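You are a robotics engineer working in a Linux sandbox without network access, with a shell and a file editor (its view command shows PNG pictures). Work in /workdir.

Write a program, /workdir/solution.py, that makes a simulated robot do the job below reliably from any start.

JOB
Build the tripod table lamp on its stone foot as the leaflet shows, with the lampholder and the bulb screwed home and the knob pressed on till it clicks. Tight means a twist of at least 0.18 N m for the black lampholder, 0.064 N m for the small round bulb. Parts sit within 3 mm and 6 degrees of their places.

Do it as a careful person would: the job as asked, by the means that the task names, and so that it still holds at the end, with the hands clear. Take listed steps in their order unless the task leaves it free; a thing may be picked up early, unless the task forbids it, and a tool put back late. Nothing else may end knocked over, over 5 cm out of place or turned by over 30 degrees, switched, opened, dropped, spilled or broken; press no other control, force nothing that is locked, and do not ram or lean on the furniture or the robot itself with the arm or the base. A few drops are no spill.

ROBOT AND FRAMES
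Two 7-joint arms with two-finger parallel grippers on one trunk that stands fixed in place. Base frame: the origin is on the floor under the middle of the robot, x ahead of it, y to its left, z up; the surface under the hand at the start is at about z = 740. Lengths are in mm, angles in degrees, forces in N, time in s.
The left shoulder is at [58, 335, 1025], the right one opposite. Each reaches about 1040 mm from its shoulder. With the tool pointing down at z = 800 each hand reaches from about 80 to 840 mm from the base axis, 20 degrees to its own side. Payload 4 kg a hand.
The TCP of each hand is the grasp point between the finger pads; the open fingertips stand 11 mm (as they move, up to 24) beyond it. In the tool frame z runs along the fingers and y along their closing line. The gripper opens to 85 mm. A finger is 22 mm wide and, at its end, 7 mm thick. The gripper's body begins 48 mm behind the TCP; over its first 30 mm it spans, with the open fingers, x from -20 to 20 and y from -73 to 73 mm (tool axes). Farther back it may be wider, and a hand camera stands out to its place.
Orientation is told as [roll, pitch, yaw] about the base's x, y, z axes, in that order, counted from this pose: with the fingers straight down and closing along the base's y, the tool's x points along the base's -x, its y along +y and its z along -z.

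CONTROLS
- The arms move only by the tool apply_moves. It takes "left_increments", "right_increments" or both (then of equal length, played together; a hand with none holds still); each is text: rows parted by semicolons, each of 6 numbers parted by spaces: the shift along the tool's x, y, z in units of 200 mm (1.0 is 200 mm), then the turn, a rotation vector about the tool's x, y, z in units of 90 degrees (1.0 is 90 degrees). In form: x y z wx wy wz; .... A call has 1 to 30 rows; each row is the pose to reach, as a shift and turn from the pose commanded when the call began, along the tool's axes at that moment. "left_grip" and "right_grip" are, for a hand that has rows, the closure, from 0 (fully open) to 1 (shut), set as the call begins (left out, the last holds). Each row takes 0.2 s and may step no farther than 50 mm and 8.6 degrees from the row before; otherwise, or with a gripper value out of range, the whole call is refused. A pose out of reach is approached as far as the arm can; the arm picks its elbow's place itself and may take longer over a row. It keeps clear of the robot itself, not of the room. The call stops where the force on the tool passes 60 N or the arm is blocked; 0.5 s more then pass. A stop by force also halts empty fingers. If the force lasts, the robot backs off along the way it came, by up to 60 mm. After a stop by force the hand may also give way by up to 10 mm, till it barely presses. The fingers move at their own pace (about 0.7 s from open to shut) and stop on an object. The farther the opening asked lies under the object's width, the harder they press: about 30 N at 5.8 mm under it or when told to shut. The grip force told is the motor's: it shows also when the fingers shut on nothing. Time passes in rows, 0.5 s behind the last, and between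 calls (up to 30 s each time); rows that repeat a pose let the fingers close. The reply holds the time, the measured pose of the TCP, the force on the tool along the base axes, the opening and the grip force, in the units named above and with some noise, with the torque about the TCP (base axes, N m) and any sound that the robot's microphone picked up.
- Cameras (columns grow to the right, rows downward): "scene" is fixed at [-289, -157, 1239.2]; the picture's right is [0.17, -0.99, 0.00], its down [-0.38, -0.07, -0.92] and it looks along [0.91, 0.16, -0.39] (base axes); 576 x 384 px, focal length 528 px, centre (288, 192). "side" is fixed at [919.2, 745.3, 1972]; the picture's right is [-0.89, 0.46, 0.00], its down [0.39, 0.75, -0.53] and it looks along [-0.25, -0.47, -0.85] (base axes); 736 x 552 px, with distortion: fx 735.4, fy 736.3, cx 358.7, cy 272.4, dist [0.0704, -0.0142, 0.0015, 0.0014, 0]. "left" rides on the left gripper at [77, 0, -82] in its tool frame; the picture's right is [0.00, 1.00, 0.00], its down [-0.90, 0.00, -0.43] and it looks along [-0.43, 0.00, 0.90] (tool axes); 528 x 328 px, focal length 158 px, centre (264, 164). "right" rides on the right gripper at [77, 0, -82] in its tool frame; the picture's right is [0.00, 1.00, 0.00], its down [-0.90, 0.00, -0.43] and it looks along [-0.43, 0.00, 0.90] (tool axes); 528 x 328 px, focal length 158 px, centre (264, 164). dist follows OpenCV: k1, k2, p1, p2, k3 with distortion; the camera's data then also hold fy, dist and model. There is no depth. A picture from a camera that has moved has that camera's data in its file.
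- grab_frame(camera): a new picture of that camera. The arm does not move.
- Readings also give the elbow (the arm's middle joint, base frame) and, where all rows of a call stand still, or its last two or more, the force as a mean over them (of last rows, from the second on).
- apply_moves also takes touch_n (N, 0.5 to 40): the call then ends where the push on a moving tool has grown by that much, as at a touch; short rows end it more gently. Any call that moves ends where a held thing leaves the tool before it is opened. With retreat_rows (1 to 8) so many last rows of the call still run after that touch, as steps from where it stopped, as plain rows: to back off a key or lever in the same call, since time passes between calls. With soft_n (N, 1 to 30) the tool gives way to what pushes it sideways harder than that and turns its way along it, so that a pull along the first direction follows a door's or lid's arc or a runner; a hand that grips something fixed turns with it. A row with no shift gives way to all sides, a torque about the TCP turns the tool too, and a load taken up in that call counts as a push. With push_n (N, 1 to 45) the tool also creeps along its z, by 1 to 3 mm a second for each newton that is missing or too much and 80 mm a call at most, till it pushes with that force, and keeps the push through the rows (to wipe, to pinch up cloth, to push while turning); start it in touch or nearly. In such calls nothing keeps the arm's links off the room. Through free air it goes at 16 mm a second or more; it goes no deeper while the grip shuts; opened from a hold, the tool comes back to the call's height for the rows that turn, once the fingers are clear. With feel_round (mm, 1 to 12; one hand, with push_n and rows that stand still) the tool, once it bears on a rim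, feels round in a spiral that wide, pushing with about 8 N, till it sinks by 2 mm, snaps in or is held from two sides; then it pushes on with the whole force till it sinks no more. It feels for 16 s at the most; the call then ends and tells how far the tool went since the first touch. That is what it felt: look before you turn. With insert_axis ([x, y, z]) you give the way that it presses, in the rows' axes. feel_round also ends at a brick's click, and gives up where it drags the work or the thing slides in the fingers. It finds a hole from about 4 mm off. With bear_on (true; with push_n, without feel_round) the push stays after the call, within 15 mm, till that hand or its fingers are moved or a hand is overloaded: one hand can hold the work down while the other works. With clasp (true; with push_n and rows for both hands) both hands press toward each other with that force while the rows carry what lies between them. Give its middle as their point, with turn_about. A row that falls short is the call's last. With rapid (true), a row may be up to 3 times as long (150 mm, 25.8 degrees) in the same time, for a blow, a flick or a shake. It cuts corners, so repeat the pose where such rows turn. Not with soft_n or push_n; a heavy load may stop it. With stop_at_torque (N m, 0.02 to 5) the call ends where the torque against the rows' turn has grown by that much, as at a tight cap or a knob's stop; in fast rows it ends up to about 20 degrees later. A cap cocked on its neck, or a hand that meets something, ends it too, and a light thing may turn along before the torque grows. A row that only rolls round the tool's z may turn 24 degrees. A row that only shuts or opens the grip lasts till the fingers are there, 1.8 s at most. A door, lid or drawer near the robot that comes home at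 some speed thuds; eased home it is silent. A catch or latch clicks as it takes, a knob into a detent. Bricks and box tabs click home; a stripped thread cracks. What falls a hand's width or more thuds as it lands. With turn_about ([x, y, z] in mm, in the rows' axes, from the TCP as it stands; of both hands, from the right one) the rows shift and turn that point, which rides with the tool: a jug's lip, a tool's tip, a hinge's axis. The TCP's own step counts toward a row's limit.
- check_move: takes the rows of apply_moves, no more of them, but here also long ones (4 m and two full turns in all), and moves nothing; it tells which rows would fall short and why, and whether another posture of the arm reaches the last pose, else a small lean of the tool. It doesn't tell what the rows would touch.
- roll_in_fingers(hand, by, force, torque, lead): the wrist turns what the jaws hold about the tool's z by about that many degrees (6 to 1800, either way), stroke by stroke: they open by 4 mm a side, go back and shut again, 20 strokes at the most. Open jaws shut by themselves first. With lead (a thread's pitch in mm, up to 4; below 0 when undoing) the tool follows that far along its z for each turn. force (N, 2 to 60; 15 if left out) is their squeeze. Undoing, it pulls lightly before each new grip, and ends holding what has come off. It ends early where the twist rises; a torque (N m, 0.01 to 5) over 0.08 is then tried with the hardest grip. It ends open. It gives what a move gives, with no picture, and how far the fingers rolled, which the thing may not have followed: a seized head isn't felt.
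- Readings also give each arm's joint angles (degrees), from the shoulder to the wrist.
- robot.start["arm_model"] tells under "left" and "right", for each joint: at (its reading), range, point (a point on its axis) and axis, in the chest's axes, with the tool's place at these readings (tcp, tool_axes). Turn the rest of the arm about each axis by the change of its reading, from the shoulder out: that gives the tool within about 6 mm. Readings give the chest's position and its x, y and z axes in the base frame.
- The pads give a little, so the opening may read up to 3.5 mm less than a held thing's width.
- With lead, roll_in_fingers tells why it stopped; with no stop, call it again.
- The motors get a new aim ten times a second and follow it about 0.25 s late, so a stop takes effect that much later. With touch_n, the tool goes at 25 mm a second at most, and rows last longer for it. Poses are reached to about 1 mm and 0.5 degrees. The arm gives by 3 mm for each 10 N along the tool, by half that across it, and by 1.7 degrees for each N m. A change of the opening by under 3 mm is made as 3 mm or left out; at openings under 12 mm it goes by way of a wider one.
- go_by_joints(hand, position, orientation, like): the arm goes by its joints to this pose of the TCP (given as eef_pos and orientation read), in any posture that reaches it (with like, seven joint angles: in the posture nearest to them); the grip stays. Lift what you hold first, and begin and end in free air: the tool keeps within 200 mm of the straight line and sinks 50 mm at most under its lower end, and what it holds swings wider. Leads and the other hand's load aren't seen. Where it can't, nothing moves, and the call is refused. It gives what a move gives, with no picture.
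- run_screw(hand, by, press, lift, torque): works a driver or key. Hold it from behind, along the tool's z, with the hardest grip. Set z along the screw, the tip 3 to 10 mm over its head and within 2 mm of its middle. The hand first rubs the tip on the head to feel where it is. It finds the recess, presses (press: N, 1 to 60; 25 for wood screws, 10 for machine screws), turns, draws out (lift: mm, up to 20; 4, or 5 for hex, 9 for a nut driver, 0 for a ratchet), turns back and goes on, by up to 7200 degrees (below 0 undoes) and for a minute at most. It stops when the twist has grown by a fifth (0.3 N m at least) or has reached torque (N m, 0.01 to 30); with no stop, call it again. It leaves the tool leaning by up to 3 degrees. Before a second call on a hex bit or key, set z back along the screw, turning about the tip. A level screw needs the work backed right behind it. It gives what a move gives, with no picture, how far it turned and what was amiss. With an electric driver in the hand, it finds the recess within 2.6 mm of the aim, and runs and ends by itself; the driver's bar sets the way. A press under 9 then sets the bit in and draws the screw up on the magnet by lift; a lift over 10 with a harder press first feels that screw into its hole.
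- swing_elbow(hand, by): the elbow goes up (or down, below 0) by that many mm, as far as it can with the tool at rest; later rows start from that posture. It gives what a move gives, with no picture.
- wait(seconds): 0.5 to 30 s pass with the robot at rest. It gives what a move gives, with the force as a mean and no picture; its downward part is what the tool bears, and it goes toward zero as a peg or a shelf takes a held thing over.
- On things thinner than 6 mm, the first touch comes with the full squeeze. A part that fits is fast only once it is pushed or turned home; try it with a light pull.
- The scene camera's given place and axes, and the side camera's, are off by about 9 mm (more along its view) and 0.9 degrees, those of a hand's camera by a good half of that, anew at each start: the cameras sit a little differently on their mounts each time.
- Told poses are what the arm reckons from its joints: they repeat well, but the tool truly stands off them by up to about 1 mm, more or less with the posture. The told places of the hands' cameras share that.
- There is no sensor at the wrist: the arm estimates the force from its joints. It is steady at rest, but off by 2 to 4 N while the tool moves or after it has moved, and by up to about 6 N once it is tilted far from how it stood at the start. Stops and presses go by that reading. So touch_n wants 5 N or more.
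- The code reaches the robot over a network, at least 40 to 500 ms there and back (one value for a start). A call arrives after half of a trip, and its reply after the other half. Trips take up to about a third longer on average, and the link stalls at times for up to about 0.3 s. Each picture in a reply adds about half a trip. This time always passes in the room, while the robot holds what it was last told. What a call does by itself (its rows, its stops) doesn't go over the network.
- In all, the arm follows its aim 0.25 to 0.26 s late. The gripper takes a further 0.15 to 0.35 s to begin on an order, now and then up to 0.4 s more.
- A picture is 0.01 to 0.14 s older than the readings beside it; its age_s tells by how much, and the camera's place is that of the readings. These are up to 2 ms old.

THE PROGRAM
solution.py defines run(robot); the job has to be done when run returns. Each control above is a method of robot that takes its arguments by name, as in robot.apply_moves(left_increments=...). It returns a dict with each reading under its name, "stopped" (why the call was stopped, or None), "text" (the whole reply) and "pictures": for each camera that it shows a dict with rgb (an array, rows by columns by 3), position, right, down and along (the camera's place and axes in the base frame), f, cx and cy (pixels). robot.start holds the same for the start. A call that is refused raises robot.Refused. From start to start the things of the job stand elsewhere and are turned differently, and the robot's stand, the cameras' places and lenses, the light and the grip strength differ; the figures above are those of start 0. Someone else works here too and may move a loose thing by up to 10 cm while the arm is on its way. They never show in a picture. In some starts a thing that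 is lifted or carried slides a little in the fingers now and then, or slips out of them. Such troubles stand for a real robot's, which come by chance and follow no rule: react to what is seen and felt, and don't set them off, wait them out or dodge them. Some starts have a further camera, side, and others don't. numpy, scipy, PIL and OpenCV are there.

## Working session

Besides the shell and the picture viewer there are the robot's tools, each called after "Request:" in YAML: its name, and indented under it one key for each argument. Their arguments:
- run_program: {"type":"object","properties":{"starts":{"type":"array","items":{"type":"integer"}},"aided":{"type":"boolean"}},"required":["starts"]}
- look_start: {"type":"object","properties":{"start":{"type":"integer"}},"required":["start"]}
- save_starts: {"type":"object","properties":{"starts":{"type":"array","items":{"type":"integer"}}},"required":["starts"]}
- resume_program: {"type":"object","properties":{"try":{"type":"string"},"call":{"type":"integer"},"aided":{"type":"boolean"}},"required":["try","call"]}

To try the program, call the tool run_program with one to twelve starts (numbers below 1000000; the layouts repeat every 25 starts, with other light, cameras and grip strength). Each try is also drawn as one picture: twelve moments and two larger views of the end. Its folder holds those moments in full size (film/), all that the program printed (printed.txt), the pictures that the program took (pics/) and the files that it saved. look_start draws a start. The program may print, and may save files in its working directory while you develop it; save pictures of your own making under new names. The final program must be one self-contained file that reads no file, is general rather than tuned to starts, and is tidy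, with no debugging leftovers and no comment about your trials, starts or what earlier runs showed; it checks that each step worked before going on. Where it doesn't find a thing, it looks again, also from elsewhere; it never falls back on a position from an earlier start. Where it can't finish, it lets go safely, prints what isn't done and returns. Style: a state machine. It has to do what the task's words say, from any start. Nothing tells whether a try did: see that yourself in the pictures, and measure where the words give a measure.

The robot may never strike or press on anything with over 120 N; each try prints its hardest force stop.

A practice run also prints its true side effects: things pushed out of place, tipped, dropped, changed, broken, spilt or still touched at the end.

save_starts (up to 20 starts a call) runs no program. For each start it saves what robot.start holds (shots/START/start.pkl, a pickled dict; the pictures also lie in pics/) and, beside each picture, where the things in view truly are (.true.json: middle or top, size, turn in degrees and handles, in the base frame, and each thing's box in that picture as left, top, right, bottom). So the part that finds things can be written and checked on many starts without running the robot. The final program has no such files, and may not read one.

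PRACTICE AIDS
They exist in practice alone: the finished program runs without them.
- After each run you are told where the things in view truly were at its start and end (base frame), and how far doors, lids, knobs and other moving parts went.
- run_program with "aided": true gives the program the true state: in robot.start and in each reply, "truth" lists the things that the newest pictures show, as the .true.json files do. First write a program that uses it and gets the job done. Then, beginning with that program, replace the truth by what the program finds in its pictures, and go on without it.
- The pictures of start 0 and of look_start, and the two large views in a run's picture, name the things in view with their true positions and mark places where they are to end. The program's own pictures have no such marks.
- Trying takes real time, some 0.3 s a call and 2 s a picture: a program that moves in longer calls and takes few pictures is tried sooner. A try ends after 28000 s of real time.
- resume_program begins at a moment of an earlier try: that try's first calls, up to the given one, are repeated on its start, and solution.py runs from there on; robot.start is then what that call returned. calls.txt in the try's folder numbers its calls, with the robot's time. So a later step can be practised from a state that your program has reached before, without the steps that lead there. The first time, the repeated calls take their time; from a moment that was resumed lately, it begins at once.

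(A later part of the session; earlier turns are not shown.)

Request:
run_program:
  starts: [236,227,230,231,233,238,241,245,243,247]

```text
start 236: the program ran to its end; ended at 1369 s after 575 calls; force stops 0; side effects: none; picture: runs/040_start236/film.png
truly, at the start (base frame, mm): stone lamp foot middle [496.0, 365.0, 825.0], turned -178.0 degrees; oak lamp leg middle [281.0, 404.0, 804.0], turned -51.0 degrees; oak lamp leg middle [314.0, 430.0, 804.0], turned -51.0 degrees; oak lamp leg middle [347.0, 457.0, 804.0], turned -51.0 degrees; brass leg collar middle [495.0, 551.0, 748.0], turned -63.0 degrees; walnut bead middle [265.0, 242.0, 766.0], turned -84.0 degrees; brass neck sleeve middle [271.0, 182.0, 766.0], turned -84.0 degrees; brass lamp cup middle [418.0, 651.0, 746.0], turned -68.0 degrees; cream cover sleeve middle [329.0, 248.0, 774.0], turned -84.0 degrees; opal diffuser tube middle [312.0, 616.0, 786.0], turned -86.0 degrees; navy lampshade middle [589.0, 147.0, 787.0], turned -110.0 degrees; black lampholder middle [335.0, 189.0, 775.0], turned -84.0 degrees; small round bulb middle [341.0, 129.0, 779.0], turned -84.0 degrees; black dimmer knob middle [277.0, 123.0, 766.0], turned -84.0 degrees; leg rack middle [316.0, 428.0, 751.0], turned -51.0 degrees; lamp fittings board middle [303.0, 186.0, 753.0], turned -84.0 degrees
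truly, at the end (base frame, mm): stone lamp foot middle [496.0, 364.0, 825.0], turned -178.0 degrees; oak lamp leg middle [522.0, 379.0, 805.0], turned 32.0 degrees; oak lamp leg middle [496.0, 333.0, 805.0], turned -88.0 degrees; oak lamp leg middle [469.0, 378.0, 805.0], turned 152.0 degrees; brass leg collar middle [495.0, 363.0, 857.0], turned 43.0 degrees; walnut bead middle [495.0, 363.0, 873.0], turned 170.0 degrees; brass neck sleeve middle [495.0, 363.0, 889.0], turned 43.0 degrees; brass lamp cup middle [495.0, 363.0, 904.0], turned -144.0 degrees; cream cover sleeve middle [495.0, 363.0, 916.0], turned -149.0 degrees; opal diffuser tube middle [496.0, 364.0, 946.0], turned -70.0 degrees; navy lampshade middle [496.0, 364.0, 949.0], turned -178.0 degrees; black lampholder middle [496.0, 364.0, 917.0], turned -161.0 degrees; small round bulb middle [496.0, 364.0, 950.0], turned -49.0 degrees; black dimmer knob middle [494.0, 411.0, 771.0], turned 16.0 degrees
The lamp is built.

start 227: the program ran to its end; ended at 1842 s after 854 calls; force stops 0; side effects: none; picture: runs/040_start227/film.png
truly, at the start (base frame, mm): stone lamp foot middle [638.0, -82.0, 825.0], turned -140.0 degrees; oak lamp leg middle [672.0, 134.0, 804.0], turned -128.0 degrees; oak lamp leg middle [705.0, 108.0, 804.0], turned -128.0 degrees; oak lamp leg middle [738.0, 82.0, 804.0], turned -128.0 degrees; brass leg collar middle [521.0, -6.0, 748.0], turned 13.0 degrees; walnut bead middle [403.0, -96.0, 766.0], turned -131.0 degrees; brass neck sleeve middle [364.0, -142.0, 766.0], turned -131.0 degrees; brass lamp cup middle [784.0, 215.0, 746.0], turned 168.0 degrees; cream cover sleeve middle [452.0, -138.0, 774.0], turned -131.0 degrees; opal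 diffuser tube middle [778.0, -25.0, 786.0], turned -1.0 degrees; navy lampshade middle [538.0, -280.0, 787.0], turned 52.0 degrees; black lampholder middle [412.0, -184.0, 775.0], turned -131.0 degrees; small round bulb middle [373.0, -229.0, 779.0], turned -131.0 degrees; black dimmer knob middle [325.0, -187.0, 766.0], turned -131.0 degrees; lamp fittings board middle [388.0, -163.0, 753.0], turned -131.0 degrees; leg rack middle [703.0, 106.0, 751.0], turned -128.0 degrees
truly, at the end (base frame, mm): stone lamp foot middle [637.0, -76.0, 825.0], turned -158.0 degrees; oak lamp leg middle [607.0, -71.0, 805.0], turned 172.0 degrees; oak lamp leg middle [656.0, -52.0, 805.0], turned 52.0 degrees; oak lamp leg middle [648.0, -104.0, 805.0], turned -68.0 degrees; brass leg collar middle [637.0, -76.0, 857.0], turned 62.0 degrees; walnut bead middle [637.0, -76.0, 873.0], turned -57.0 degrees; brass neck sleeve middle [637.0, -76.0, 889.0], turned -76.0 degrees; brass lamp cup middle [637.0, -76.0, 904.0], turned 129.0 degrees; cream cover sleeve middle [638.0, -76.0, 916.0], turned -69.0 degrees; opal diffuser tube middle [637.0, -76.0, 946.0], turned -48.0 degrees; navy lampshade middle [637.0, -76.0, 949.0], turned -39.0 degrees; black lampholder middle [637.0, -76.0, 917.0], turned 71.0 degrees; small round bulb middle [637.0, -76.0, 950.0], turned -146.0 degrees; black dimmer knob middle [620.0, -32.0, 771.0], turned 112.0 degrees
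The lamp is built.

start 230: the program ran to its end; ended at 1467 s after 663 calls; force stops 0; side effects: none; picture: runs/040_start230/film.png
truly, at the start (base frame, mm): stone lamp foot middle [643.0, -138.0, 825.0], turned -167.0 degrees; oak lamp leg middle [543.0, 72.0, 804.0], turned -134.0 degrees; oak lamp leg middle [574.0, 43.0, 804.0], turned -134.0 degrees; oak lamp leg middle [604.0, 14.0, 804.0], turned -134.0 degrees; brass leg collar middle [757.0, 56.0, 748.0], turned 45.0 degrees; walnut bead middle [353.0, -58.0, 766.0], turned -126.0 degrees; brass neck sleeve middle [317.0, -106.0, 766.0], turned -126.0 degrees; brass lamp cup middle [636.0, 210.0, 746.0], turned 58.0 degrees; cream cover sleeve middle [405.0, -96.0, 774.0], turned -126.0 degrees; opal diffuser tube middle [496.0, -69.0, 786.0], turned -146.0 degrees; navy lampshade middle [524.0, -292.0, 787.0], turned -47.0 degrees; black lampholder middle [369.0, -144.0, 775.0], turned -126.0 degrees; small round bulb middle [334.0, -192.0, 779.0], turned -126.0 degrees; black dimmer knob middle [282.0, -154.0, 766.0], turned -126.0 degrees; leg rack middle [572.0, 41.0, 751.0], turned -134.0 degrees; lamp fittings board middle [343.0, -125.0, 753.0], turned -126.0 degrees
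truly, at the end (base frame, mm): stone lamp foot middle [633.0, -128.0, 825.0], turned -156.0 degrees; oak lamp leg middle [602.0, -125.0, 805.0], turned 174.0 degrees; oak lamp leg middle [645.0, -156.0, 805.0], turned -66.0 degrees; oak lamp leg middle [651.0, -104.0, 805.0], turned 54.0 degrees; brass leg collar middle [633.0, -128.0, 857.0], turned 8.0 degrees; walnut bead middle [632.0, -128.0, 873.0], turned -54.0 degrees; brass neck sleeve middle [632.0, -129.0, 889.0], turned -56.0 degrees; brass lamp cup middle [632.0, -128.0, 904.0], turned 16.0 degrees; cream cover sleeve middle [632.0, -128.0, 916.0], turned -24.0 degrees; opal diffuser tube middle [632.0, -128.0, 946.0], turned 147.0 degrees; navy lampshade middle [631.0, -127.0, 949.0], turned 84.0 degrees; black lampholder middle [633.0, -128.0, 917.0], turned 79.0 degrees; small round bulb middle [633.0, -128.0, 950.0], turned -137.0 degrees; black dimmer knob middle [614.0, -85.0, 771.0], turned -81.0 degrees
The lamp is built.

start 231: the program ran to its end; ended at 1379 s after 574 calls; force stops 0; side effects: none; picture: runs/040_start231/film.png
truly, at the start (base frame, mm): stone lamp foot middle [481.0, 339.0, 825.0], turned 173.0 degrees; oak lamp leg middle [277.0, 405.0, 804.0], turned -79.0 degrees; oak lamp leg middle [318.0, 413.0, 804.0], turned -79.0 degrees; oak lamp leg middle [359.0, 421.0, 804.0], turned -79.0 degrees; brass leg collar middle [287.0, 309.0, 748.0], turned -171.0 degrees; walnut bead middle [267.0, 232.0, 766.0], turned -91.0 degrees; brass neck sleeve middle [266.0, 172.0, 766.0], turned -91.0 degrees; brass lamp cup middle [413.0, 552.0, 746.0], turned 111.0 degrees; cream cover sleeve middle [331.0, 231.0, 774.0], turned -91.0 degrees; opal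 diffuser tube middle [343.0, 655.0, 786.0], turned 92.0 degrees; navy lampshade middle [539.0, 107.0, 787.0], turned -180.0 degrees; black lampholder middle [330.0, 171.0, 775.0], turned -91.0 degrees; small round bulb middle [329.0, 111.0, 779.0], turned -91.0 degrees; black dimmer knob middle [265.0, 112.0, 766.0], turned -91.0 degrees; lamp leaflet middle [700.0, 435.0, 873.0], turned -95.0 degrees; leg rack middle [318.0, 410.0, 751.0], turned -79.0 degrees
truly, at the end (base frame, mm): stone lamp foot middle [481.0, 340.0, 825.0], turned 172.0 degrees; oak lamp leg middle [477.0, 310.0, 805.0], turned -97.0 degrees; oak lamp leg middle [509.0, 351.0, 805.0], turned 22.0 degrees; oak lamp leg middle [457.0, 359.0, 805.0], turned 142.0 degrees; brass leg collar middle [481.0, 340.0, 857.0], turned 138.0 degrees; walnut bead middle [481.0, 340.0, 873.0], turned 176.0 degrees; brass neck sleeve middle [481.0, 340.0, 889.0], turned 171.0 degrees; brass lamp cup middle [481.0, 339.0, 904.0], turned -39.0 degrees; cream cover sleeve middle [481.0, 340.0, 916.0], turned 9.0 degrees; opal diffuser tube middle [482.0, 340.0, 946.0], turned 111.0 degrees; navy lampshade middle [481.0, 340.0, 949.0], turned 172.0 degrees; black lampholder middle [481.0, 340.0, 917.0], turned -158.0 degrees; small round bulb middle [481.0, 340.0, 950.0], turned -44.0 degrees; black dimmer knob middle [487.0, 386.0, 771.0], turned 7.0 degrees
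The lamp is built.

start 233: the program ran to its end; ended at 1504 s after 642 calls; force stops 0; side effects: none; picture: runs/040_start233/film.png
truly, at the start (base frame, mm): stone lamp foot middle [690.0, -93.0, 825.0], turned 76.0 degrees; oak lamp leg middle [635.0, 177.0, 804.0], turned -132.0 degrees; oak lamp leg middle [666.0, 149.0, 804.0], turned -132.0 degrees; oak lamp leg middle [697.0, 121.0, 804.0], turned -132.0 degrees; brass leg collar middle [548.0, 33.0, 748.0], turned -33.0 degrees; walnut bead middle [456.0, 9.0, 766.0], turned -145.0 degrees; brass neck sleeve middle [407.0, -25.0, 766.0], turned -145.0 degrees; brass lamp cup middle [720.0, 247.0, 746.0], turned 27.0 degrees; cream cover sleeve middle [493.0, -43.0, 774.0], turned -145.0 degrees; opal diffuser tube middle [856.0, 37.0, 786.0], turned 34.0 degrees; navy lampshade middle [585.0, -298.0, 787.0], turned -176.0 degrees; black lampholder middle [444.0, -78.0, 775.0], turned -145.0 degrees; small round bulb middle [395.0, -112.0, 779.0], turned -145.0 degrees; black dimmer knob middle [358.0, -60.0, 766.0], turned -145.0 degrees; lamp fittings board middle [425.0, -52.0, 753.0], turned -145.0 degrees; leg rack middle [664.0, 147.0, 751.0], turned -132.0 degrees
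truly, at the end (base frame, mm): stone lamp foot middle [611.0, -82.0, 825.0], turned 76.0 degrees; oak lamp leg middle [582.0, -74.0, 805.0], turned 166.0 degrees; oak lamp leg middle [619.0, -112.0, 805.0], turned -75.0 degrees; oak lamp leg middle [633.0, -61.0, 805.0], turned 46.0 degrees; brass leg collar middle [612.0, -82.0, 857.0], turned 26.0 degrees; walnut bead middle [611.0, -83.0, 873.0], turned -39.0 degrees; brass neck sleeve middle [610.0, -82.0, 889.0], turned -63.0 degrees; brass lamp cup middle [611.0, -82.0, 904.0], turned -69.0 degrees; cream cover sleeve middle [611.0, -82.0, 916.0], turned 165.0 degrees; opal diffuser tube middle [611.0, -83.0, 946.0], turned 19.0 degrees; navy lampshade middle [612.0, -82.0, 949.0], turned -45.0 degrees; black lampholder middle [611.0, -82.0, 917.0], turned 65.0 degrees; small round bulb middle [611.0, -82.0, 950.0], turned -159.0 degrees; black dimmer knob middle [657.0, -94.0, 771.0], turned -164.0 degrees
The lamp is built.

start 238: the program ran to its end; ended at 1835 s after 716 calls; force stops 0; side effects: none; picture: runs/040_start238/film.png
truly, at the start (base frame, mm): stone lamp foot middle [656.0, -101.0, 825.0], turned -50.0 degrees; oak lamp leg middle [644.0, 173.0, 804.0], turned -149.0 degrees; oak lamp leg middle [665.0, 138.0, 804.0], turned -149.0 degrees; oak lamp leg middle [687.0, 102.0, 804.0], turned -149.0 degrees; brass leg collar middle [600.0, 48.0, 748.0], turned 179.0 degrees; walnut bead middle [449.0, 6.0, 766.0], turned -142.0 degrees; brass neck sleeve middle [401.0, -31.0, 766.0], turned -142.0 degrees; brass lamp cup middle [778.0, 283.0, 746.0], turned -132.0 degrees; cream cover sleeve middle [488.0, -45.0, 774.0], turned -142.0 degrees; opal diffuser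 tube middle [805.0, -16.0, 786.0], turned 15.0 degrees; navy lampshade middle [549.0, -268.0, 787.0], turned -68.0 degrees; black lampholder middle [440.0, -81.0, 775.0], turned -142.0 degrees; small round bulb middle [393.0, -118.0, 779.0], turned -142.0 degrees; black dimmer knob middle [354.0, -67.0, 766.0], turned -142.0 degrees; lamp fittings board middle [421.0, -56.0, 753.0], turned -142.0 degrees
truly, at the end (base frame, mm): stone lamp foot middle [643.0, -94.0, 825.0], turned -27.0 degrees; oak lamp leg middle [613.0, -95.0, 805.0], turned -177.0 degrees; oak lamp leg middle [660.0, -120.0, 805.0], turned -57.0 degrees; oak lamp leg middle [657.0, -67.0, 805.0], turned 63.0 degrees; brass leg collar middle [643.0, -94.0, 857.0], turned 100.0 degrees; walnut bead middle [643.0, -94.0, 873.0], turned -46.0 degrees; brass neck sleeve middle [643.0, -95.0, 889.0], turned -69.0 degrees; brass lamp cup middle [642.0, -95.0, 904.0], turned 178.0 degrees; cream cover sleeve middle [643.0, -94.0, 916.0], turned 138.0 degrees; opal diffuser tube middle [643.0, -94.0, 946.0], turned 4.0 degrees; navy lampshade middle [643.0, -94.0, 949.0], turned -147.0 degrees; black lampholder middle [643.0, -94.0, 917.0], turned 48.0 degrees; small round bulb middle [643.0, -94.0, 950.0], turned -168.0 degrees; black dimmer knob middle [622.0, -136.0, 771.0], turned 92.0 degrees
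The lamp is built.

start 241: the program ran to its end; ended at 1304 s after 590 calls; force stops 0; side effects: none; picture: runs/040_start241/film.png
truly, at the start (base frame, mm): stone lamp foot middle [642.0, 34.0, 825.0], turned 137.0 degrees; oak lamp leg middle [572.0, 316.0, 804.0], turned -143.0 degrees; oak lamp leg middle [597.0, 283.0, 804.0], turned -143.0 degrees; oak lamp leg middle [622.0, 249.0, 804.0], turned -143.0 degrees; brass leg collar middle [552.0, -55.0, 748.0], turned 71.0 degrees; walnut bead middle [379.0, 96.0, 766.0], turned -120.0 degrees; brass neck sleeve middle [349.0, 44.0, 766.0], turned -120.0 degrees; brass lamp cup middle [715.0, 216.0, 746.0], turned 38.0 degrees; cream cover sleeve middle [434.0, 63.0, 774.0], turned -120.0 degrees; opal diffuser tube middle [770.0, 352.0, 786.0], turned -144.0 degrees; navy lampshade middle [455.0, -144.0, 787.0], turned 138.0 degrees; black lampholder middle [404.0, 12.0, 775.0], turned -120.0 degrees; small round bulb middle [374.0, -40.0, 779.0], turned -120.0 degrees; black dimmer knob middle [319.0, -8.0, 766.0], turned -120.0 degrees; lamp fittings board middle [377.0, 28.0, 753.0], turned -120.0 degrees; leg rack middle [595.0, 281.0, 751.0], turned -143.0 degrees
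truly, at the end (base frame, mm): stone lamp foot middle [641.0, 32.0, 825.0], turned 133.0 degrees; oak lamp leg middle [619.0, 11.0, 805.0], turned -137.0 degrees; oak lamp leg middle [635.0, 62.0, 805.0], turned 103.0 degrees; oak lamp leg middle [671.0, 23.0, 805.0], turned -17.0 degrees; brass leg collar middle [642.0, 31.0, 857.0], turned 127.0 degrees; walnut bead middle [642.0, 31.0, 873.0], turned -35.0 degrees; brass neck sleeve middle [642.0, 32.0, 889.0], turned -37.0 degrees; brass lamp cup middle [642.0, 31.0, 904.0], turned 60.0 degrees; cream cover sleeve middle [642.0, 32.0, 916.0], turned -47.0 degrees; opal diffuser tube middle [643.0, 31.0, 946.0], turned -175.0 degrees; navy lampshade middle [644.0, 31.0, 949.0], turned -107.0 degrees; black lampholder middle [641.0, 32.0, 917.0], turned 154.0 degrees; small round bulb middle [641.0, 32.0, 950.0], turned -113.0 degrees; black dimmer knob middle [676.0, 64.0, 771.0], turned -76.0 degrees
The lamp is built.

start 245: the program ran to its end; ended at 1162 s after 563 calls; force stops 0; side effects: none; picture: runs/040_start245/film.png
truly, at the start (base frame, mm): stone lamp foot middle [609.0, 13.0, 825.0], turned -127.0 degrees; oak lamp leg middle [629.0, 192.0, 804.0], turned -132.0 degrees; oak lamp leg middle [660.0, 164.0, 804.0], turned -132.0 degrees; oak lamp leg middle [692.0, 136.0, 804.0], turned -132.0 degrees; brass leg collar middle [524.0, -114.0, 748.0], turned -90.0 degrees; walnut bead middle [396.0, -10.0, 766.0], turned -127.0 degrees; brass neck sleeve middle [360.0, -58.0, 766.0], turned -127.0 degrees; brass lamp cup middle [781.0, 32.0, 746.0], turned -151.0 degrees; cream cover sleeve middle [447.0, -48.0, 774.0], turned -127.0 degrees; opal diffuser tube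 middle [535.0, 209.0, 786.0], turned -60.0 degrees; navy lampshade middle [626.0, -264.0, 787.0], turned -130.0 degrees; black lampholder middle [412.0, -96.0, 775.0], turned -127.0 degrees; small round bulb middle [376.0, -144.0, 779.0], turned -127.0 degrees; black dimmer knob middle [325.0, -106.0, 766.0], turned -127.0 degrees; lamp fittings board middle [386.0, -77.0, 753.0], turned -127.0 degrees; leg rack middle [658.0, 162.0, 751.0], turned -132.0 degrees
truly, at the end (base frame, mm): stone lamp foot middle [609.0, 13.0, 825.0], turned -130.0 degrees; oak lamp leg middle [615.0, 43.0, 805.0], turned 80.0 degrees; oak lamp leg middle [581.0, 3.0, 805.0], turned -160.0 degrees; oak lamp leg middle [633.0, -7.0, 805.0], turned -40.0 degrees; brass leg collar middle [609.0, 13.0, 857.0], turned -27.0 degrees; walnut bead middle [609.0, 13.0, 873.0], turned -26.0 degrees; brass neck sleeve middle [609.0, 13.0, 889.0], turned -27.0 degrees; brass lamp cup middle [609.0, 13.0, 904.0], turned -160.0 degrees; cream cover sleeve middle [609.0, 13.0, 916.0], turned -41.0 degrees; opal diffuser tube middle [608.0, 12.0, 946.0], turned -10.0 degrees; navy lampshade middle [608.0, 12.0, 949.0], turned -130.0 degrees; black lampholder middle [609.0, 13.0, 917.0], turned 152.0 degrees; small round bulb middle [609.0, 13.0, 950.0], turned -108.0 degrees; black dimmer knob middle [574.0, 43.0, 771.0], turned -115.0 degrees
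The lamp is built.

start 243: the program ran to its end; ended at 2233 s after 1151 calls; force stops 0; side effects: none; picture: runs/040_start243/film.png
truly, at the start (base frame, mm): stone lamp foot middle [662.0, 31.0, 825.0], turned 124.0 degrees; oak lamp leg middle [681.0, 260.0, 804.0], turned -135.0 degrees; oak lamp leg middle [711.0, 231.0, 804.0], turned -135.0 degrees; oak lamp leg middle [740.0, 201.0, 804.0], turned -135.0 degrees; brass leg collar middle [522.0, 171.0, 748.0], turned -174.0 degrees; walnut bead middle [419.0, 60.0, 766.0], turned -139.0 degrees; brass neck sleeve middle [374.0, 21.0, 766.0], turned -139.0 degrees; brass lamp cup middle [854.0, 278.0, 746.0], turned 67.0 degrees; cream cover sleeve middle [461.0, 11.0, 774.0], turned -139.0 degrees; opal diffuser tube middle [815.0, 137.0, 786.0], turned -31.0 degrees; navy lampshade middle [522.0, -175.0, 787.0], turned -31.0 degrees; black lampholder middle [416.0, -28.0, 775.0], turned -139.0 degrees; small round bulb middle [370.0, -67.0, 779.0], turned -139.0 degrees; black dimmer knob middle [328.0, -19.0, 766.0], turned -139.0 degrees; lamp fittings board middle [395.0, -4.0, 753.0], turned -139.0 degrees; leg rack middle [709.0, 229.0, 751.0], turned -135.0 degrees
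truly, at the end (base frame, mm): stone lamp foot middle [627.0, 83.0, 825.0], turned 121.0 degrees; oak lamp leg middle [600.0, 68.0, 805.0], turned -149.0 degrees; oak lamp leg middle [626.0, 114.0, 805.0], turned 90.0 degrees; oak lamp leg middle [653.0, 68.0, 805.0], turned -29.0 degrees; brass leg collar middle [627.0, 84.0, 857.0], turned 124.0 degrees; walnut bead middle [627.0, 84.0, 873.0], turned 117.0 degrees; brass neck sleeve middle [627.0, 84.0, 889.0], turned 115.0 degrees; brass lamp cup middle [627.0, 84.0, 904.0], turned 28.0 degrees; cream cover sleeve middle [626.0, 84.0, 916.0], turned -171.0 degrees; opal diffuser tube middle [627.0, 85.0, 946.0], turned -46.0 degrees; navy lampshade middle [628.0, 84.0, 949.0], turned 3.0 degrees; black lampholder middle [627.0, 83.0, 917.0], turned 36.0 degrees; small round bulb middle [627.0, 83.0, 950.0], turned -110.0 degrees; black dimmer knob middle [667.0, 107.0, 771.0], turned -105.0 degrees
The lamp is built.

start 247: the program ran to its end; ended at 1992 s after 843 calls; force stops 0; side effects: none; picture: runs/040_start247/film.png
truly, at the start (base frame, mm): stone lamp foot middle [666.0, -49.0, 825.0], turned -21.0 degrees; oak lamp leg middle [594.0, 223.0, 804.0], turned -114.0 degrees; oak lamp leg middle [632.0, 206.0, 804.0], turned -114.0 degrees; oak lamp leg middle [671.0, 189.0, 804.0], turned -114.0 degrees; brass leg collar middle [757.0, 122.0, 748.0], turned 47.0 degrees; walnut bead middle [408.0, 45.0, 766.0], turned -122.0 degrees; brass neck sleeve middle [377.0, -6.0, 766.0], turned -122.0 degrees; brass lamp cup middle [787.0, 273.0, 746.0], turned -90.0 degrees; cream cover sleeve middle [463.0, 12.0, 774.0], turned -122.0 degrees; opal diffuser tube middle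 [556.0, 103.0, 786.0], turned 75.0 degrees; navy lampshade middle [499.0, -187.0, 787.0], turned -143.0 degrees; black lampholder middle [431.0, -39.0, 775.0], turned -122.0 degrees; small round bulb middle [400.0, -90.0, 779.0], turned -122.0 degrees; black dimmer knob middle [345.0, -57.0, 766.0], turned -122.0 degrees; leg rack middle [631.0, 203.0, 751.0], turned -114.0 degrees; lamp fittings board middle [404.0, -22.0, 753.0], turned -122.0 degrees
truly, at the end (base frame, mm): stone lamp foot middle [622.0, -45.0, 825.0], turned -21.0 degrees; oak lamp leg middle [633.0, -17.0, 805.0], turned 69.0 degrees; oak lamp leg middle [592.0, -49.0, 805.0], turned -171.0 degrees; oak lamp leg middle [641.0, -69.0, 805.0], turned -52.0 degrees; brass leg collar middle [622.0, -46.0, 857.0], turned 24.0 degrees; walnut bead middle [622.0, -46.0, 873.0], turned -40.0 degrees; brass neck sleeve middle [622.0, -46.0, 889.0], turned -43.0 degrees; brass lamp cup middle [622.0, -46.0, 904.0], turned -135.0 degrees; cream cover sleeve middle [622.0, -46.0, 916.0], turned 158.0 degrees; opal diffuser tube middle [623.0, -46.0, 946.0], turned 53.0 degrees; navy lampshade middle [623.0, -47.0, 949.0], turned -141.0 degrees; black lampholder middle [622.0, -45.0, 917.0], turned 85.0 degrees; small round bulb middle [622.0, -45.0, 950.0], turned -103.0 degrees; black dimmer knob middle [605.0, -89.0, 771.0], turned 128.0 degrees
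The lamp is built.
```

```bash
cd /workdir && python3 sm.py 040
```

```text
## 040_start227  | knob:r15 33 24 | leg1:r25i <<#21 the leg 1 has slid in the fingers>> 7 | leg2:l-25 8 | leg3:r25i(-20) 20 21 20 21 20 21 7 | coll:l25 110 | bead:l25 126 | slee:l25(-13) 142 | cup:l25 158 | hold:r0 166 | cove:l25 160 | bulb:r0 185 | tube:l25 <<#96 the tube has slipped out of the fingers>> | tube:r55(-16) <<#104 retrieve tube to None [502.45 -45.93 740.] lean 0 pick -35.00 put 55.00 width 56 worth -16.37>> <<#107 the tube has slipped out of the fingers>> | tube:l155i(-18) <<#115 retrieve tube to None [487.45 -0.93 832.] lean 180 pick 65.00 put -25.00 width 56 worth -18.72>> | tube:r25 169 161 | shad:r25 161 <<#136 END []>>
## 040_start230  | knob:r15(-12) 32 24 | leg1:l-25 7 | leg2:r25i(-13) 7 | leg3:l-25(-13) 20 7 | coll:l25 110 | bead:l25 126 | slee:l25(-13) 142 C0.45/22 | cup:r25 158 | hold:r0 166 | cove:l25 160 | bulb:r0 185 | tube:r25 170 160 | shad:r25i 162 <<#106 END []>>
## 040_start231  | knob:l15(-14) 24 | leg1:l-35(-14) 8 | leg2:l-25 8 | leg3:l-15 7 | coll:r25 | coll:r25 110 | bead:r25(-17) 126 | slee:r25(-16) 142 | cup:l25 158 | hold:l0 166 | cove:l15 160 | bulb:l0 185 | tube:l25 160 | shad:l25i 161 <<#95 END []>>
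## 040_start233  | knob:r15 24 | leg1:r25i 20 8 | leg2:r25i 20 22 18 21 8 | leg3:l-7(-16) 8 | coll:l25 110 | bead:l25(-13) 126 | slee:l25(-13) 142 | cup:l25 157 | hold:r0 165 | cove:r25 160 | bulb:r0 185 | tube:l35 160 | shad:r25i 161 <<#103 END []>>
## 040_start236  | knob:l15(-14) 24 | leg1:l-25 8 | leg2:l-25 8 | leg3:l-15 8 | coll:l25 110 | bead:r25(-24) | bead:r25(-22) 125 | slee:l15(-18) 142 | cup:l25 158 | hold:l0 166 | cove:l15 160 | bulb:l0 185 | tube:l25 160 | shad:l25 161 <<#95 END []>>
## 040_start238  | knob:r15 33 24 | leg1:l-25 7 | leg2:r25i(-14) 8 | leg3:l-25(-18) 22 23 S(2.7,z-0.9,-1.7°,m11) 21 23 8 | coll:l25 <<#51 the collar is not where it was>> | coll:l25 110 | bead:l25(-12) 125 | slee:l25(-13) 142 C0.54/22 | cup:l25 158 | hold:r0 166 | cove:r25 175 194 160 | bulb:r0 185 | tube:r25 170 160 | shad:r25 161 <<#113 END []>>
## 040_start241  | knob:l15 32 24 | leg1:l-25 7 | leg2:l-25 21 20 22 21 7 | leg3:l0(-21) 21 8 | coll:l25 110 | bead:l25(-13) 170 126 | slee:l15(-13) 142 | cup:l25 158 | hold:l0 165 | cove:l25 175 160 | bulb:l0 185 | tube:l25 160 | shad:l25i 161 <<#95 END []>>
## 040_start243  <<#9 the foot is not where it was>> | knob:l15 24 | leg1:l-25 8 | leg2:l-25 8 | leg3:l-7(-16) 8 | coll:r25 110 | bead:r25(-13) 125 | slee:r25(-13) 142 | cup:l25 158 | hold:l0 165 | cove:r25 160 | bulb:l0 193 193 193 193 193 193 193 193 <<#102 the bulb does not go in>> 193 193 193 S(7.4,z1.0,8.8°,m4) 193 193 193 193 193 193 193 193 193 193 <<#117 the bulb does not go in>> 193 193 192 193 193 193 193 193 192 193 193 192 193 193 193 193 193 192 <<#137 the bulb does not go in>> <<#137 retrieve bulb to None [595.95 204.06 740.] lean 0 pick None put -8.82 width 39 worth -2.76>> | bulb:l65 <<#142 retrieve bulb to None [535.95 159.06 740.] lean 0 pick -9.00 put 65.00 width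 39 worth -9.76>> | bulb:l65 <<#150 retrieve bulb to None [610.95 204.06 740.] lean 0 pick -9.00 put 65.00 width 39 worth -8.08>> | bulb:l0 185 | tube:l25 170 170 170 170 160 | shad:l25i S(0.3,z-0.2,0.6°,m8) 161 <<#180 END []>>
## 040_start245  | knob:l15 24 | leg1:l-25 21 31 8 | leg2:l-25 7 | leg3:l0(-20) 26 27 8 | coll:l25 110 | bead:l25(-12) 126 | slee:l15(-13) 142 | cup:l25 158 | hold:l0 166 | cove:l25 160 | bulb:l0 185 | tube:l25 160 | shad:l25i 169 161 <<#92 END []>>
## 040_start247  | knob:r15 33 33 33 24 | leg1:l-25 8 | leg2:l-25 20 22 7 | leg3:r-25(-16) 20 23 8 | coll:l25 110 | bead:l25(-12) 126 | slee:l15(-13) 142 | cup:l25 <<#72 the cup has slipped out of the fingers>> | cup:l25 158 | hold:r0 165 | cove:r25 160 | bulb:r0 185 | tube:r25 160 | shad:l25i <<#112 the shade is not where it was>> | shad:l25i <<#119 the fingers are 0.0 mm apart on the shade>> | shad:l25i <<#120 the shade is not where it was>> | shad:l25i 169 166 S(15.2,z1.2,-9.5°,m9) 168 169 161 <<#135 END []>>
```

```bash
cd /workdir && ls && wc -l src/* && ls runs | tail -15
```

```text
build.py
col.py
dev.py
dry.py
dry2.py
dry3.py
e1.py
e2.py
e3.py
e30.py
e31.py
e32.py
e33.py
e34.py
e4.py
e40.py
e41.py
e50.py
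ed.py
f1.py
f2.py
f3.py
fit0.py
g1.py
g2.py
g3.py
g4.py
g5.py
g6.py
g7.py
g8.py
h1.py
h2.py
h3.py
h4.py
h5.py
h6.py
hooks.py
k1.py
k2.py
k3.py
k4.py
l1.py
l2.py
l3.py
lg.sh
lib0.py
m1.py
m2.py
m3.py
m4.py
m5.py
m6.py
m7.py
m8.py
m9.py
mock.py
mont.py
n1.py
n2.py
n3.py
n4.py
n5.py
p1.py
p2.py
pics
q0.py
q1.py
q10.py
q11.py
q12.py
q13.py
q14.py
q15.py
q16.py
q17.py
q18.py
q19.py
q2.py
q20.py
q21.py
q22.py
q3.py
q4.py
q5.py
q6.py
q7.py
q8.py
q9.py
runs
shots
show.py
sm.py
solution.py
src
start0
tmp
tr.sh
truth.py
x1.py
x10.py
x11.py
x12.py
x2.py
x3.py
x4.py
x5.py
x6.py
x7.py
x8.py
x9.py
   128 src/a_base.py
   416 src/b_shapes.py
   414 src/c_vision.py
   175 src/d_arm.py
   158 src/e_scene.py
   481 src/f_hands.py
   345 src/g_bench.py
   218 src/h_fitting.py
   214 src/i_job.py
  2549 total
037_start215
037_start219
037_start223
038_start215
039_start215
040_start227
040_start230
040_start231
040_start233
040_start236
040_start238
040_start241
040_start243
040_start245
040_start247
```

```bash
cd /workdir && cat build.py && cat src/i_job.py
```

```text
import glob,sys,re,base64,pickle
final='final' in sys.argv
extra=[a for a in sys.argv[1:] if a.endswith('.py')]
src=''.join(open(f).read() for f in sorted(glob.glob('/workdir/src/*.py')))
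if final:
    src=''.join(l for l in src.splitlines(True) if not l.rstrip().endswith('#dbg'))
else:
    src+='\n'+open('/workdir/hooks.py').read()
    ck=[a for a in sys.argv[1:] if a.endswith('.pkl')]
    src+='\nCK=%s\n'%('pickle.loads(%r)'%open(ck[0],'rb').read() if ck else None)
    if ck: print('resume at call',pickle.load(open(ck[0],'rb'))['n'])
    for e in extra: src+='\n'+open(e).read()
compile(src,'s','exec')
open('/workdir/solution.py','w').write(src)
print(len(src.splitlines()),'lines')


# ---------------------------------------------------------------- the job

ATTEMPTS = 12
POOR = -32.0


class Job:
    """The state machine. Each state is a method that gives the next one; a Trouble leads to `recover`."""

    def __init__(self, robot):
        self.robot, self.fitter = robot, Fitter(robot)
        self.to_do = list(PARTS)
        self.plan = self.trouble = None
        self.surveyed = self.sited = self.tidied = False
        self.failures = self.shifts = 0

    def run(self):
        state = self.survey
        while state:
            TAG[0] = state.__name__ + " " + (self.to_do or [""])[0]  #dbg
            checkpoint(self, state)  #dbg
            try:
                state = state()
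            except (Trouble, self.robot.Refused) as trouble:
                log("TROUBLE", trouble)  #dbg
                self.trouble = trouble
                self.failures += ATTEMPTS // 3 if isinstance(trouble, Hopeless) else 1
                state = None if state == self.give_up else self.recover if self.failures < ATTEMPTS + 4 else self.give_up

    @property
    def scene(self):
        return self.fitter.scene

    @property
    def name(self):
        return self.to_do[0]

    @property
    def hand(self):
        """The hand that holds something, or else the one that was at work."""
        return max(self.fitter.busy + self.fitter.hands, key=lambda hand: bool(hand.load))

    @property
    def fastened(self):
        """Whether the part in turn is one that is screwed or pressed on."""
        return self.name in ("knob", *THREADS)

    def survey(self):
        self.fitter.survey()
        self.surveyed, self.failures = True, 0
        return self.site

    def site(self):
        """Brings the foot to where all the remaining steps can be done, or else the next one, unless it stands there."""
        scene, hands, good_enough = self.scene, self.fitter.hands, -17 - 8 * self.shifts
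        site = choose_site(scene, hands, self.to_do, good_enough)
        self.sited = site is scene["foot"].frame
        site = site or choose_site(scene, hands, self.to_do[:1], good_enough)
        if site is None or self.shifts > ATTEMPTS:
            raise Hopeless("there is no place to fit the %s" % self.name)
        if site is scene["foot"].frame:
            self.shifts = 0
            return self.choose
        self.plan = plan_shift(scene, site, hands)
        if self.fitter.ready(self.plan.hand):
            self.shifts += 1
            self.fitter.shift_foot(self.plan)
        return self.site

    def choose(self):
        """Plans the part's way onto the lamp; or, where it has come to lie badly, to a better place first."""
        scene, hands, ready = self.scene, self.fitter.hands, stands_ready(self.scene, self.name)
        if self.failures >= ATTEMPTS:
            return self.give_up
        plan = plan_part(scene, self.name, hands)
        if not ready or self.failures and not self.tidied and self.name not in scene.riders and (not plan or plan.worth < POOR):
            plan = plan_rest(scene, self.name, hands) or plan
        if not plan and not ready:
            scene.remove(self.name)
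            raise Hopeless("there is no getting hold of the %s" % self.name)
        if not plan:
            return self.site
        self.plan = plan
        log("=====", self.name, plan.hand.side, levelled(plan.grip).tilt, levelled(plan.grip).azimuth, plan.worth)  #dbg
        describe(self)  #dbg
        return self.take if self.fitter.ready(plan.hand) else self.choose

    def take(self):
        hand = self.plan.hand
        self.fitter.take(self.name, self.plan)
        if self.scene.base_of(self.name) == "foot":
            return self.fasten
        self.scene.remove(self.name)
        hand.rise(30, step=6)
        hand.track(hand.look())
        return self.carry

    def carry(self):
        if self.plan.base:
            self.fitter.aim(self.name, self.plan)
            return self.insert
        if PARTS[self.name] is LEG and self.plan.path[0].lean > 100:
            self.fitter.tip_out(self.name, self.plan.hand)
        else:
            self.fitter.lay(self.name, self.plan)
        return self.take_stock

    def insert(self):
        part, plan = PARTS[self.name], self.plan
        mouth, rest = (part.mouth, part.rest) if plan.base == "foot" else (SHAPES[plan.base].height, plan.path[0].p[2])
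        place = self.scene[plan.base].frame * plan.path[0]
        plan.hand.clicked = False
        self.fitter.insert(plan.hand, place.shifted(UP * (mouth - plan.path[0].p[2])), mouth - rest, min(8 + 5 * self.failures, 26))
        if plan.base == "foot":
            return self.fasten
        self.scene.last_seen[self.name] = place
        self.fitter.let_go(plan.hand, plan.wide)
        return self.take_stock

    def take_stock(self):
        """Looks how a part has come to rest that was put down to be taken afresh."""
        self.failures, self.tidied = self.failures + 1, True
        self.fitter.seek(self.plan.hand, self.name)
        return self.choose

    def fasten(self):
        if self.name in THREADS:
            self.fitter.screw(self.name, self.plan)
        else:
            self.fitter.leave(self.name, self.plan)
        if self.name == "knob":
            self.fitter.press_knob(self.plan.hand)
        return self.check

    def check(self):
        if not self.fitter.seen_in_place(self.name, self.plan.hand) and not self.fastened:
            self.scene.remove(self.name)
            self.fitter.seek(self.plan.hand, self.name)
            if self.scene.base_of(self.name) != "foot":
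                raise Trouble("the %s has not stayed in its place" % self.name)
        self.to_do.pop(0)
        self.failures, self.tidied = 0, False
        return self.finish if not self.to_do else self.choose if self.sited else self.site

    def recover(self):
        """Gets the hand clear, and notes what has fallen or been moved."""
        scene, hand = self.scene, self.hand
        hand.rest(1.0)
        if hand.load and hand.emptied:
            scene.last_seen[self.name], hand.load, self.tidied = hand.carried, None, False
            self.fitter.fallen.add(self.name)
        if self.plan and hand is self.plan.hand and not hand.load:
            hand.set_opening(max(hand.opening, self.plan.wide))
        if "fell short" in str(self.trouble) or "blocked" in str(self.trouble):
            hand.reset_aim()
            hand.straighten()
        else:
            hand.rise(30)
        if not hand.load and self.failures >= ATTEMPTS:
            return self.give_up
        return self.look_again if self.surveyed else self.survey

    def look_again(self):
        """Finds what is not where it was, and takes the work up where it stands."""
        scene, hand = self.scene, self.hand
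        moved = getattr(self.trouble, "name", None)
        if moved in PARTS:
            scene.remove(moved)
        elif moved:
            self.fitter.search(hand, moved)
            self.sited &= moved != "foot"
        for name in self.to_do[bool(hand.load):]:
            if name not in scene.things and self.failures < ATTEMPTS:
                self.fitter.seek(hand, name)
        if hand.load:
            return self.replan
        if scene.base_of(self.name) == "foot" and not self.fastened:
            return self.check
        return self.choose if self.sited or not stands_ready(scene, self.name) else self.site

    def replan(self):
        """Finds a new way for the part in the fingers: onto the lamp or, if that keeps failing, down to be taken afresh."""
        scene, name, hand = self.scene, self.name, self.hand
        stubborn = self.failures >= ATTEMPTS
        if isinstance(self.trouble, Misfit):
            stubborn |= hand.load.kind == "leg" and not self.fitter.inspect(hand) or self.failures % 3 == 0
        grip, ways = hand.hold.inverse(), [way for way in berths(scene, name, hand, hand.carried.R) if not (stubborn and way[1])]
        plan = self.plan.base == "foot" and not stubborn and plan_put(scene, name, hand, grip)
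        plan = plan or plan_down(scene, self.plan._replace(grip=grip), name, ways, fixed=True)
        if not plan:
            raise Hopeless("there is no way to put the %s down" % name)
        self.plan = plan
        describe(self)  #dbg
        return self.carry

    def finish(self):
        for hand in self.fitter.busy:
            self.fitter.cross(hand, hand.parked())
        print("The lamp is built.")

    def give_up(self):
        print("Not done: %s (%s)." % (", ".join(self.to_do), self.trouble))
        hand = self.hand
        if hand.load:
            hand.lower(hand.aim.at_height(TABLE_Z), step=4)
            self.fitter.let_go(hand, self.plan.wide)
        for hand in self.fitter.busy:
            self.fitter.cross(hand, hand.parked())


def run(robot):
    Job(robot).run()
```

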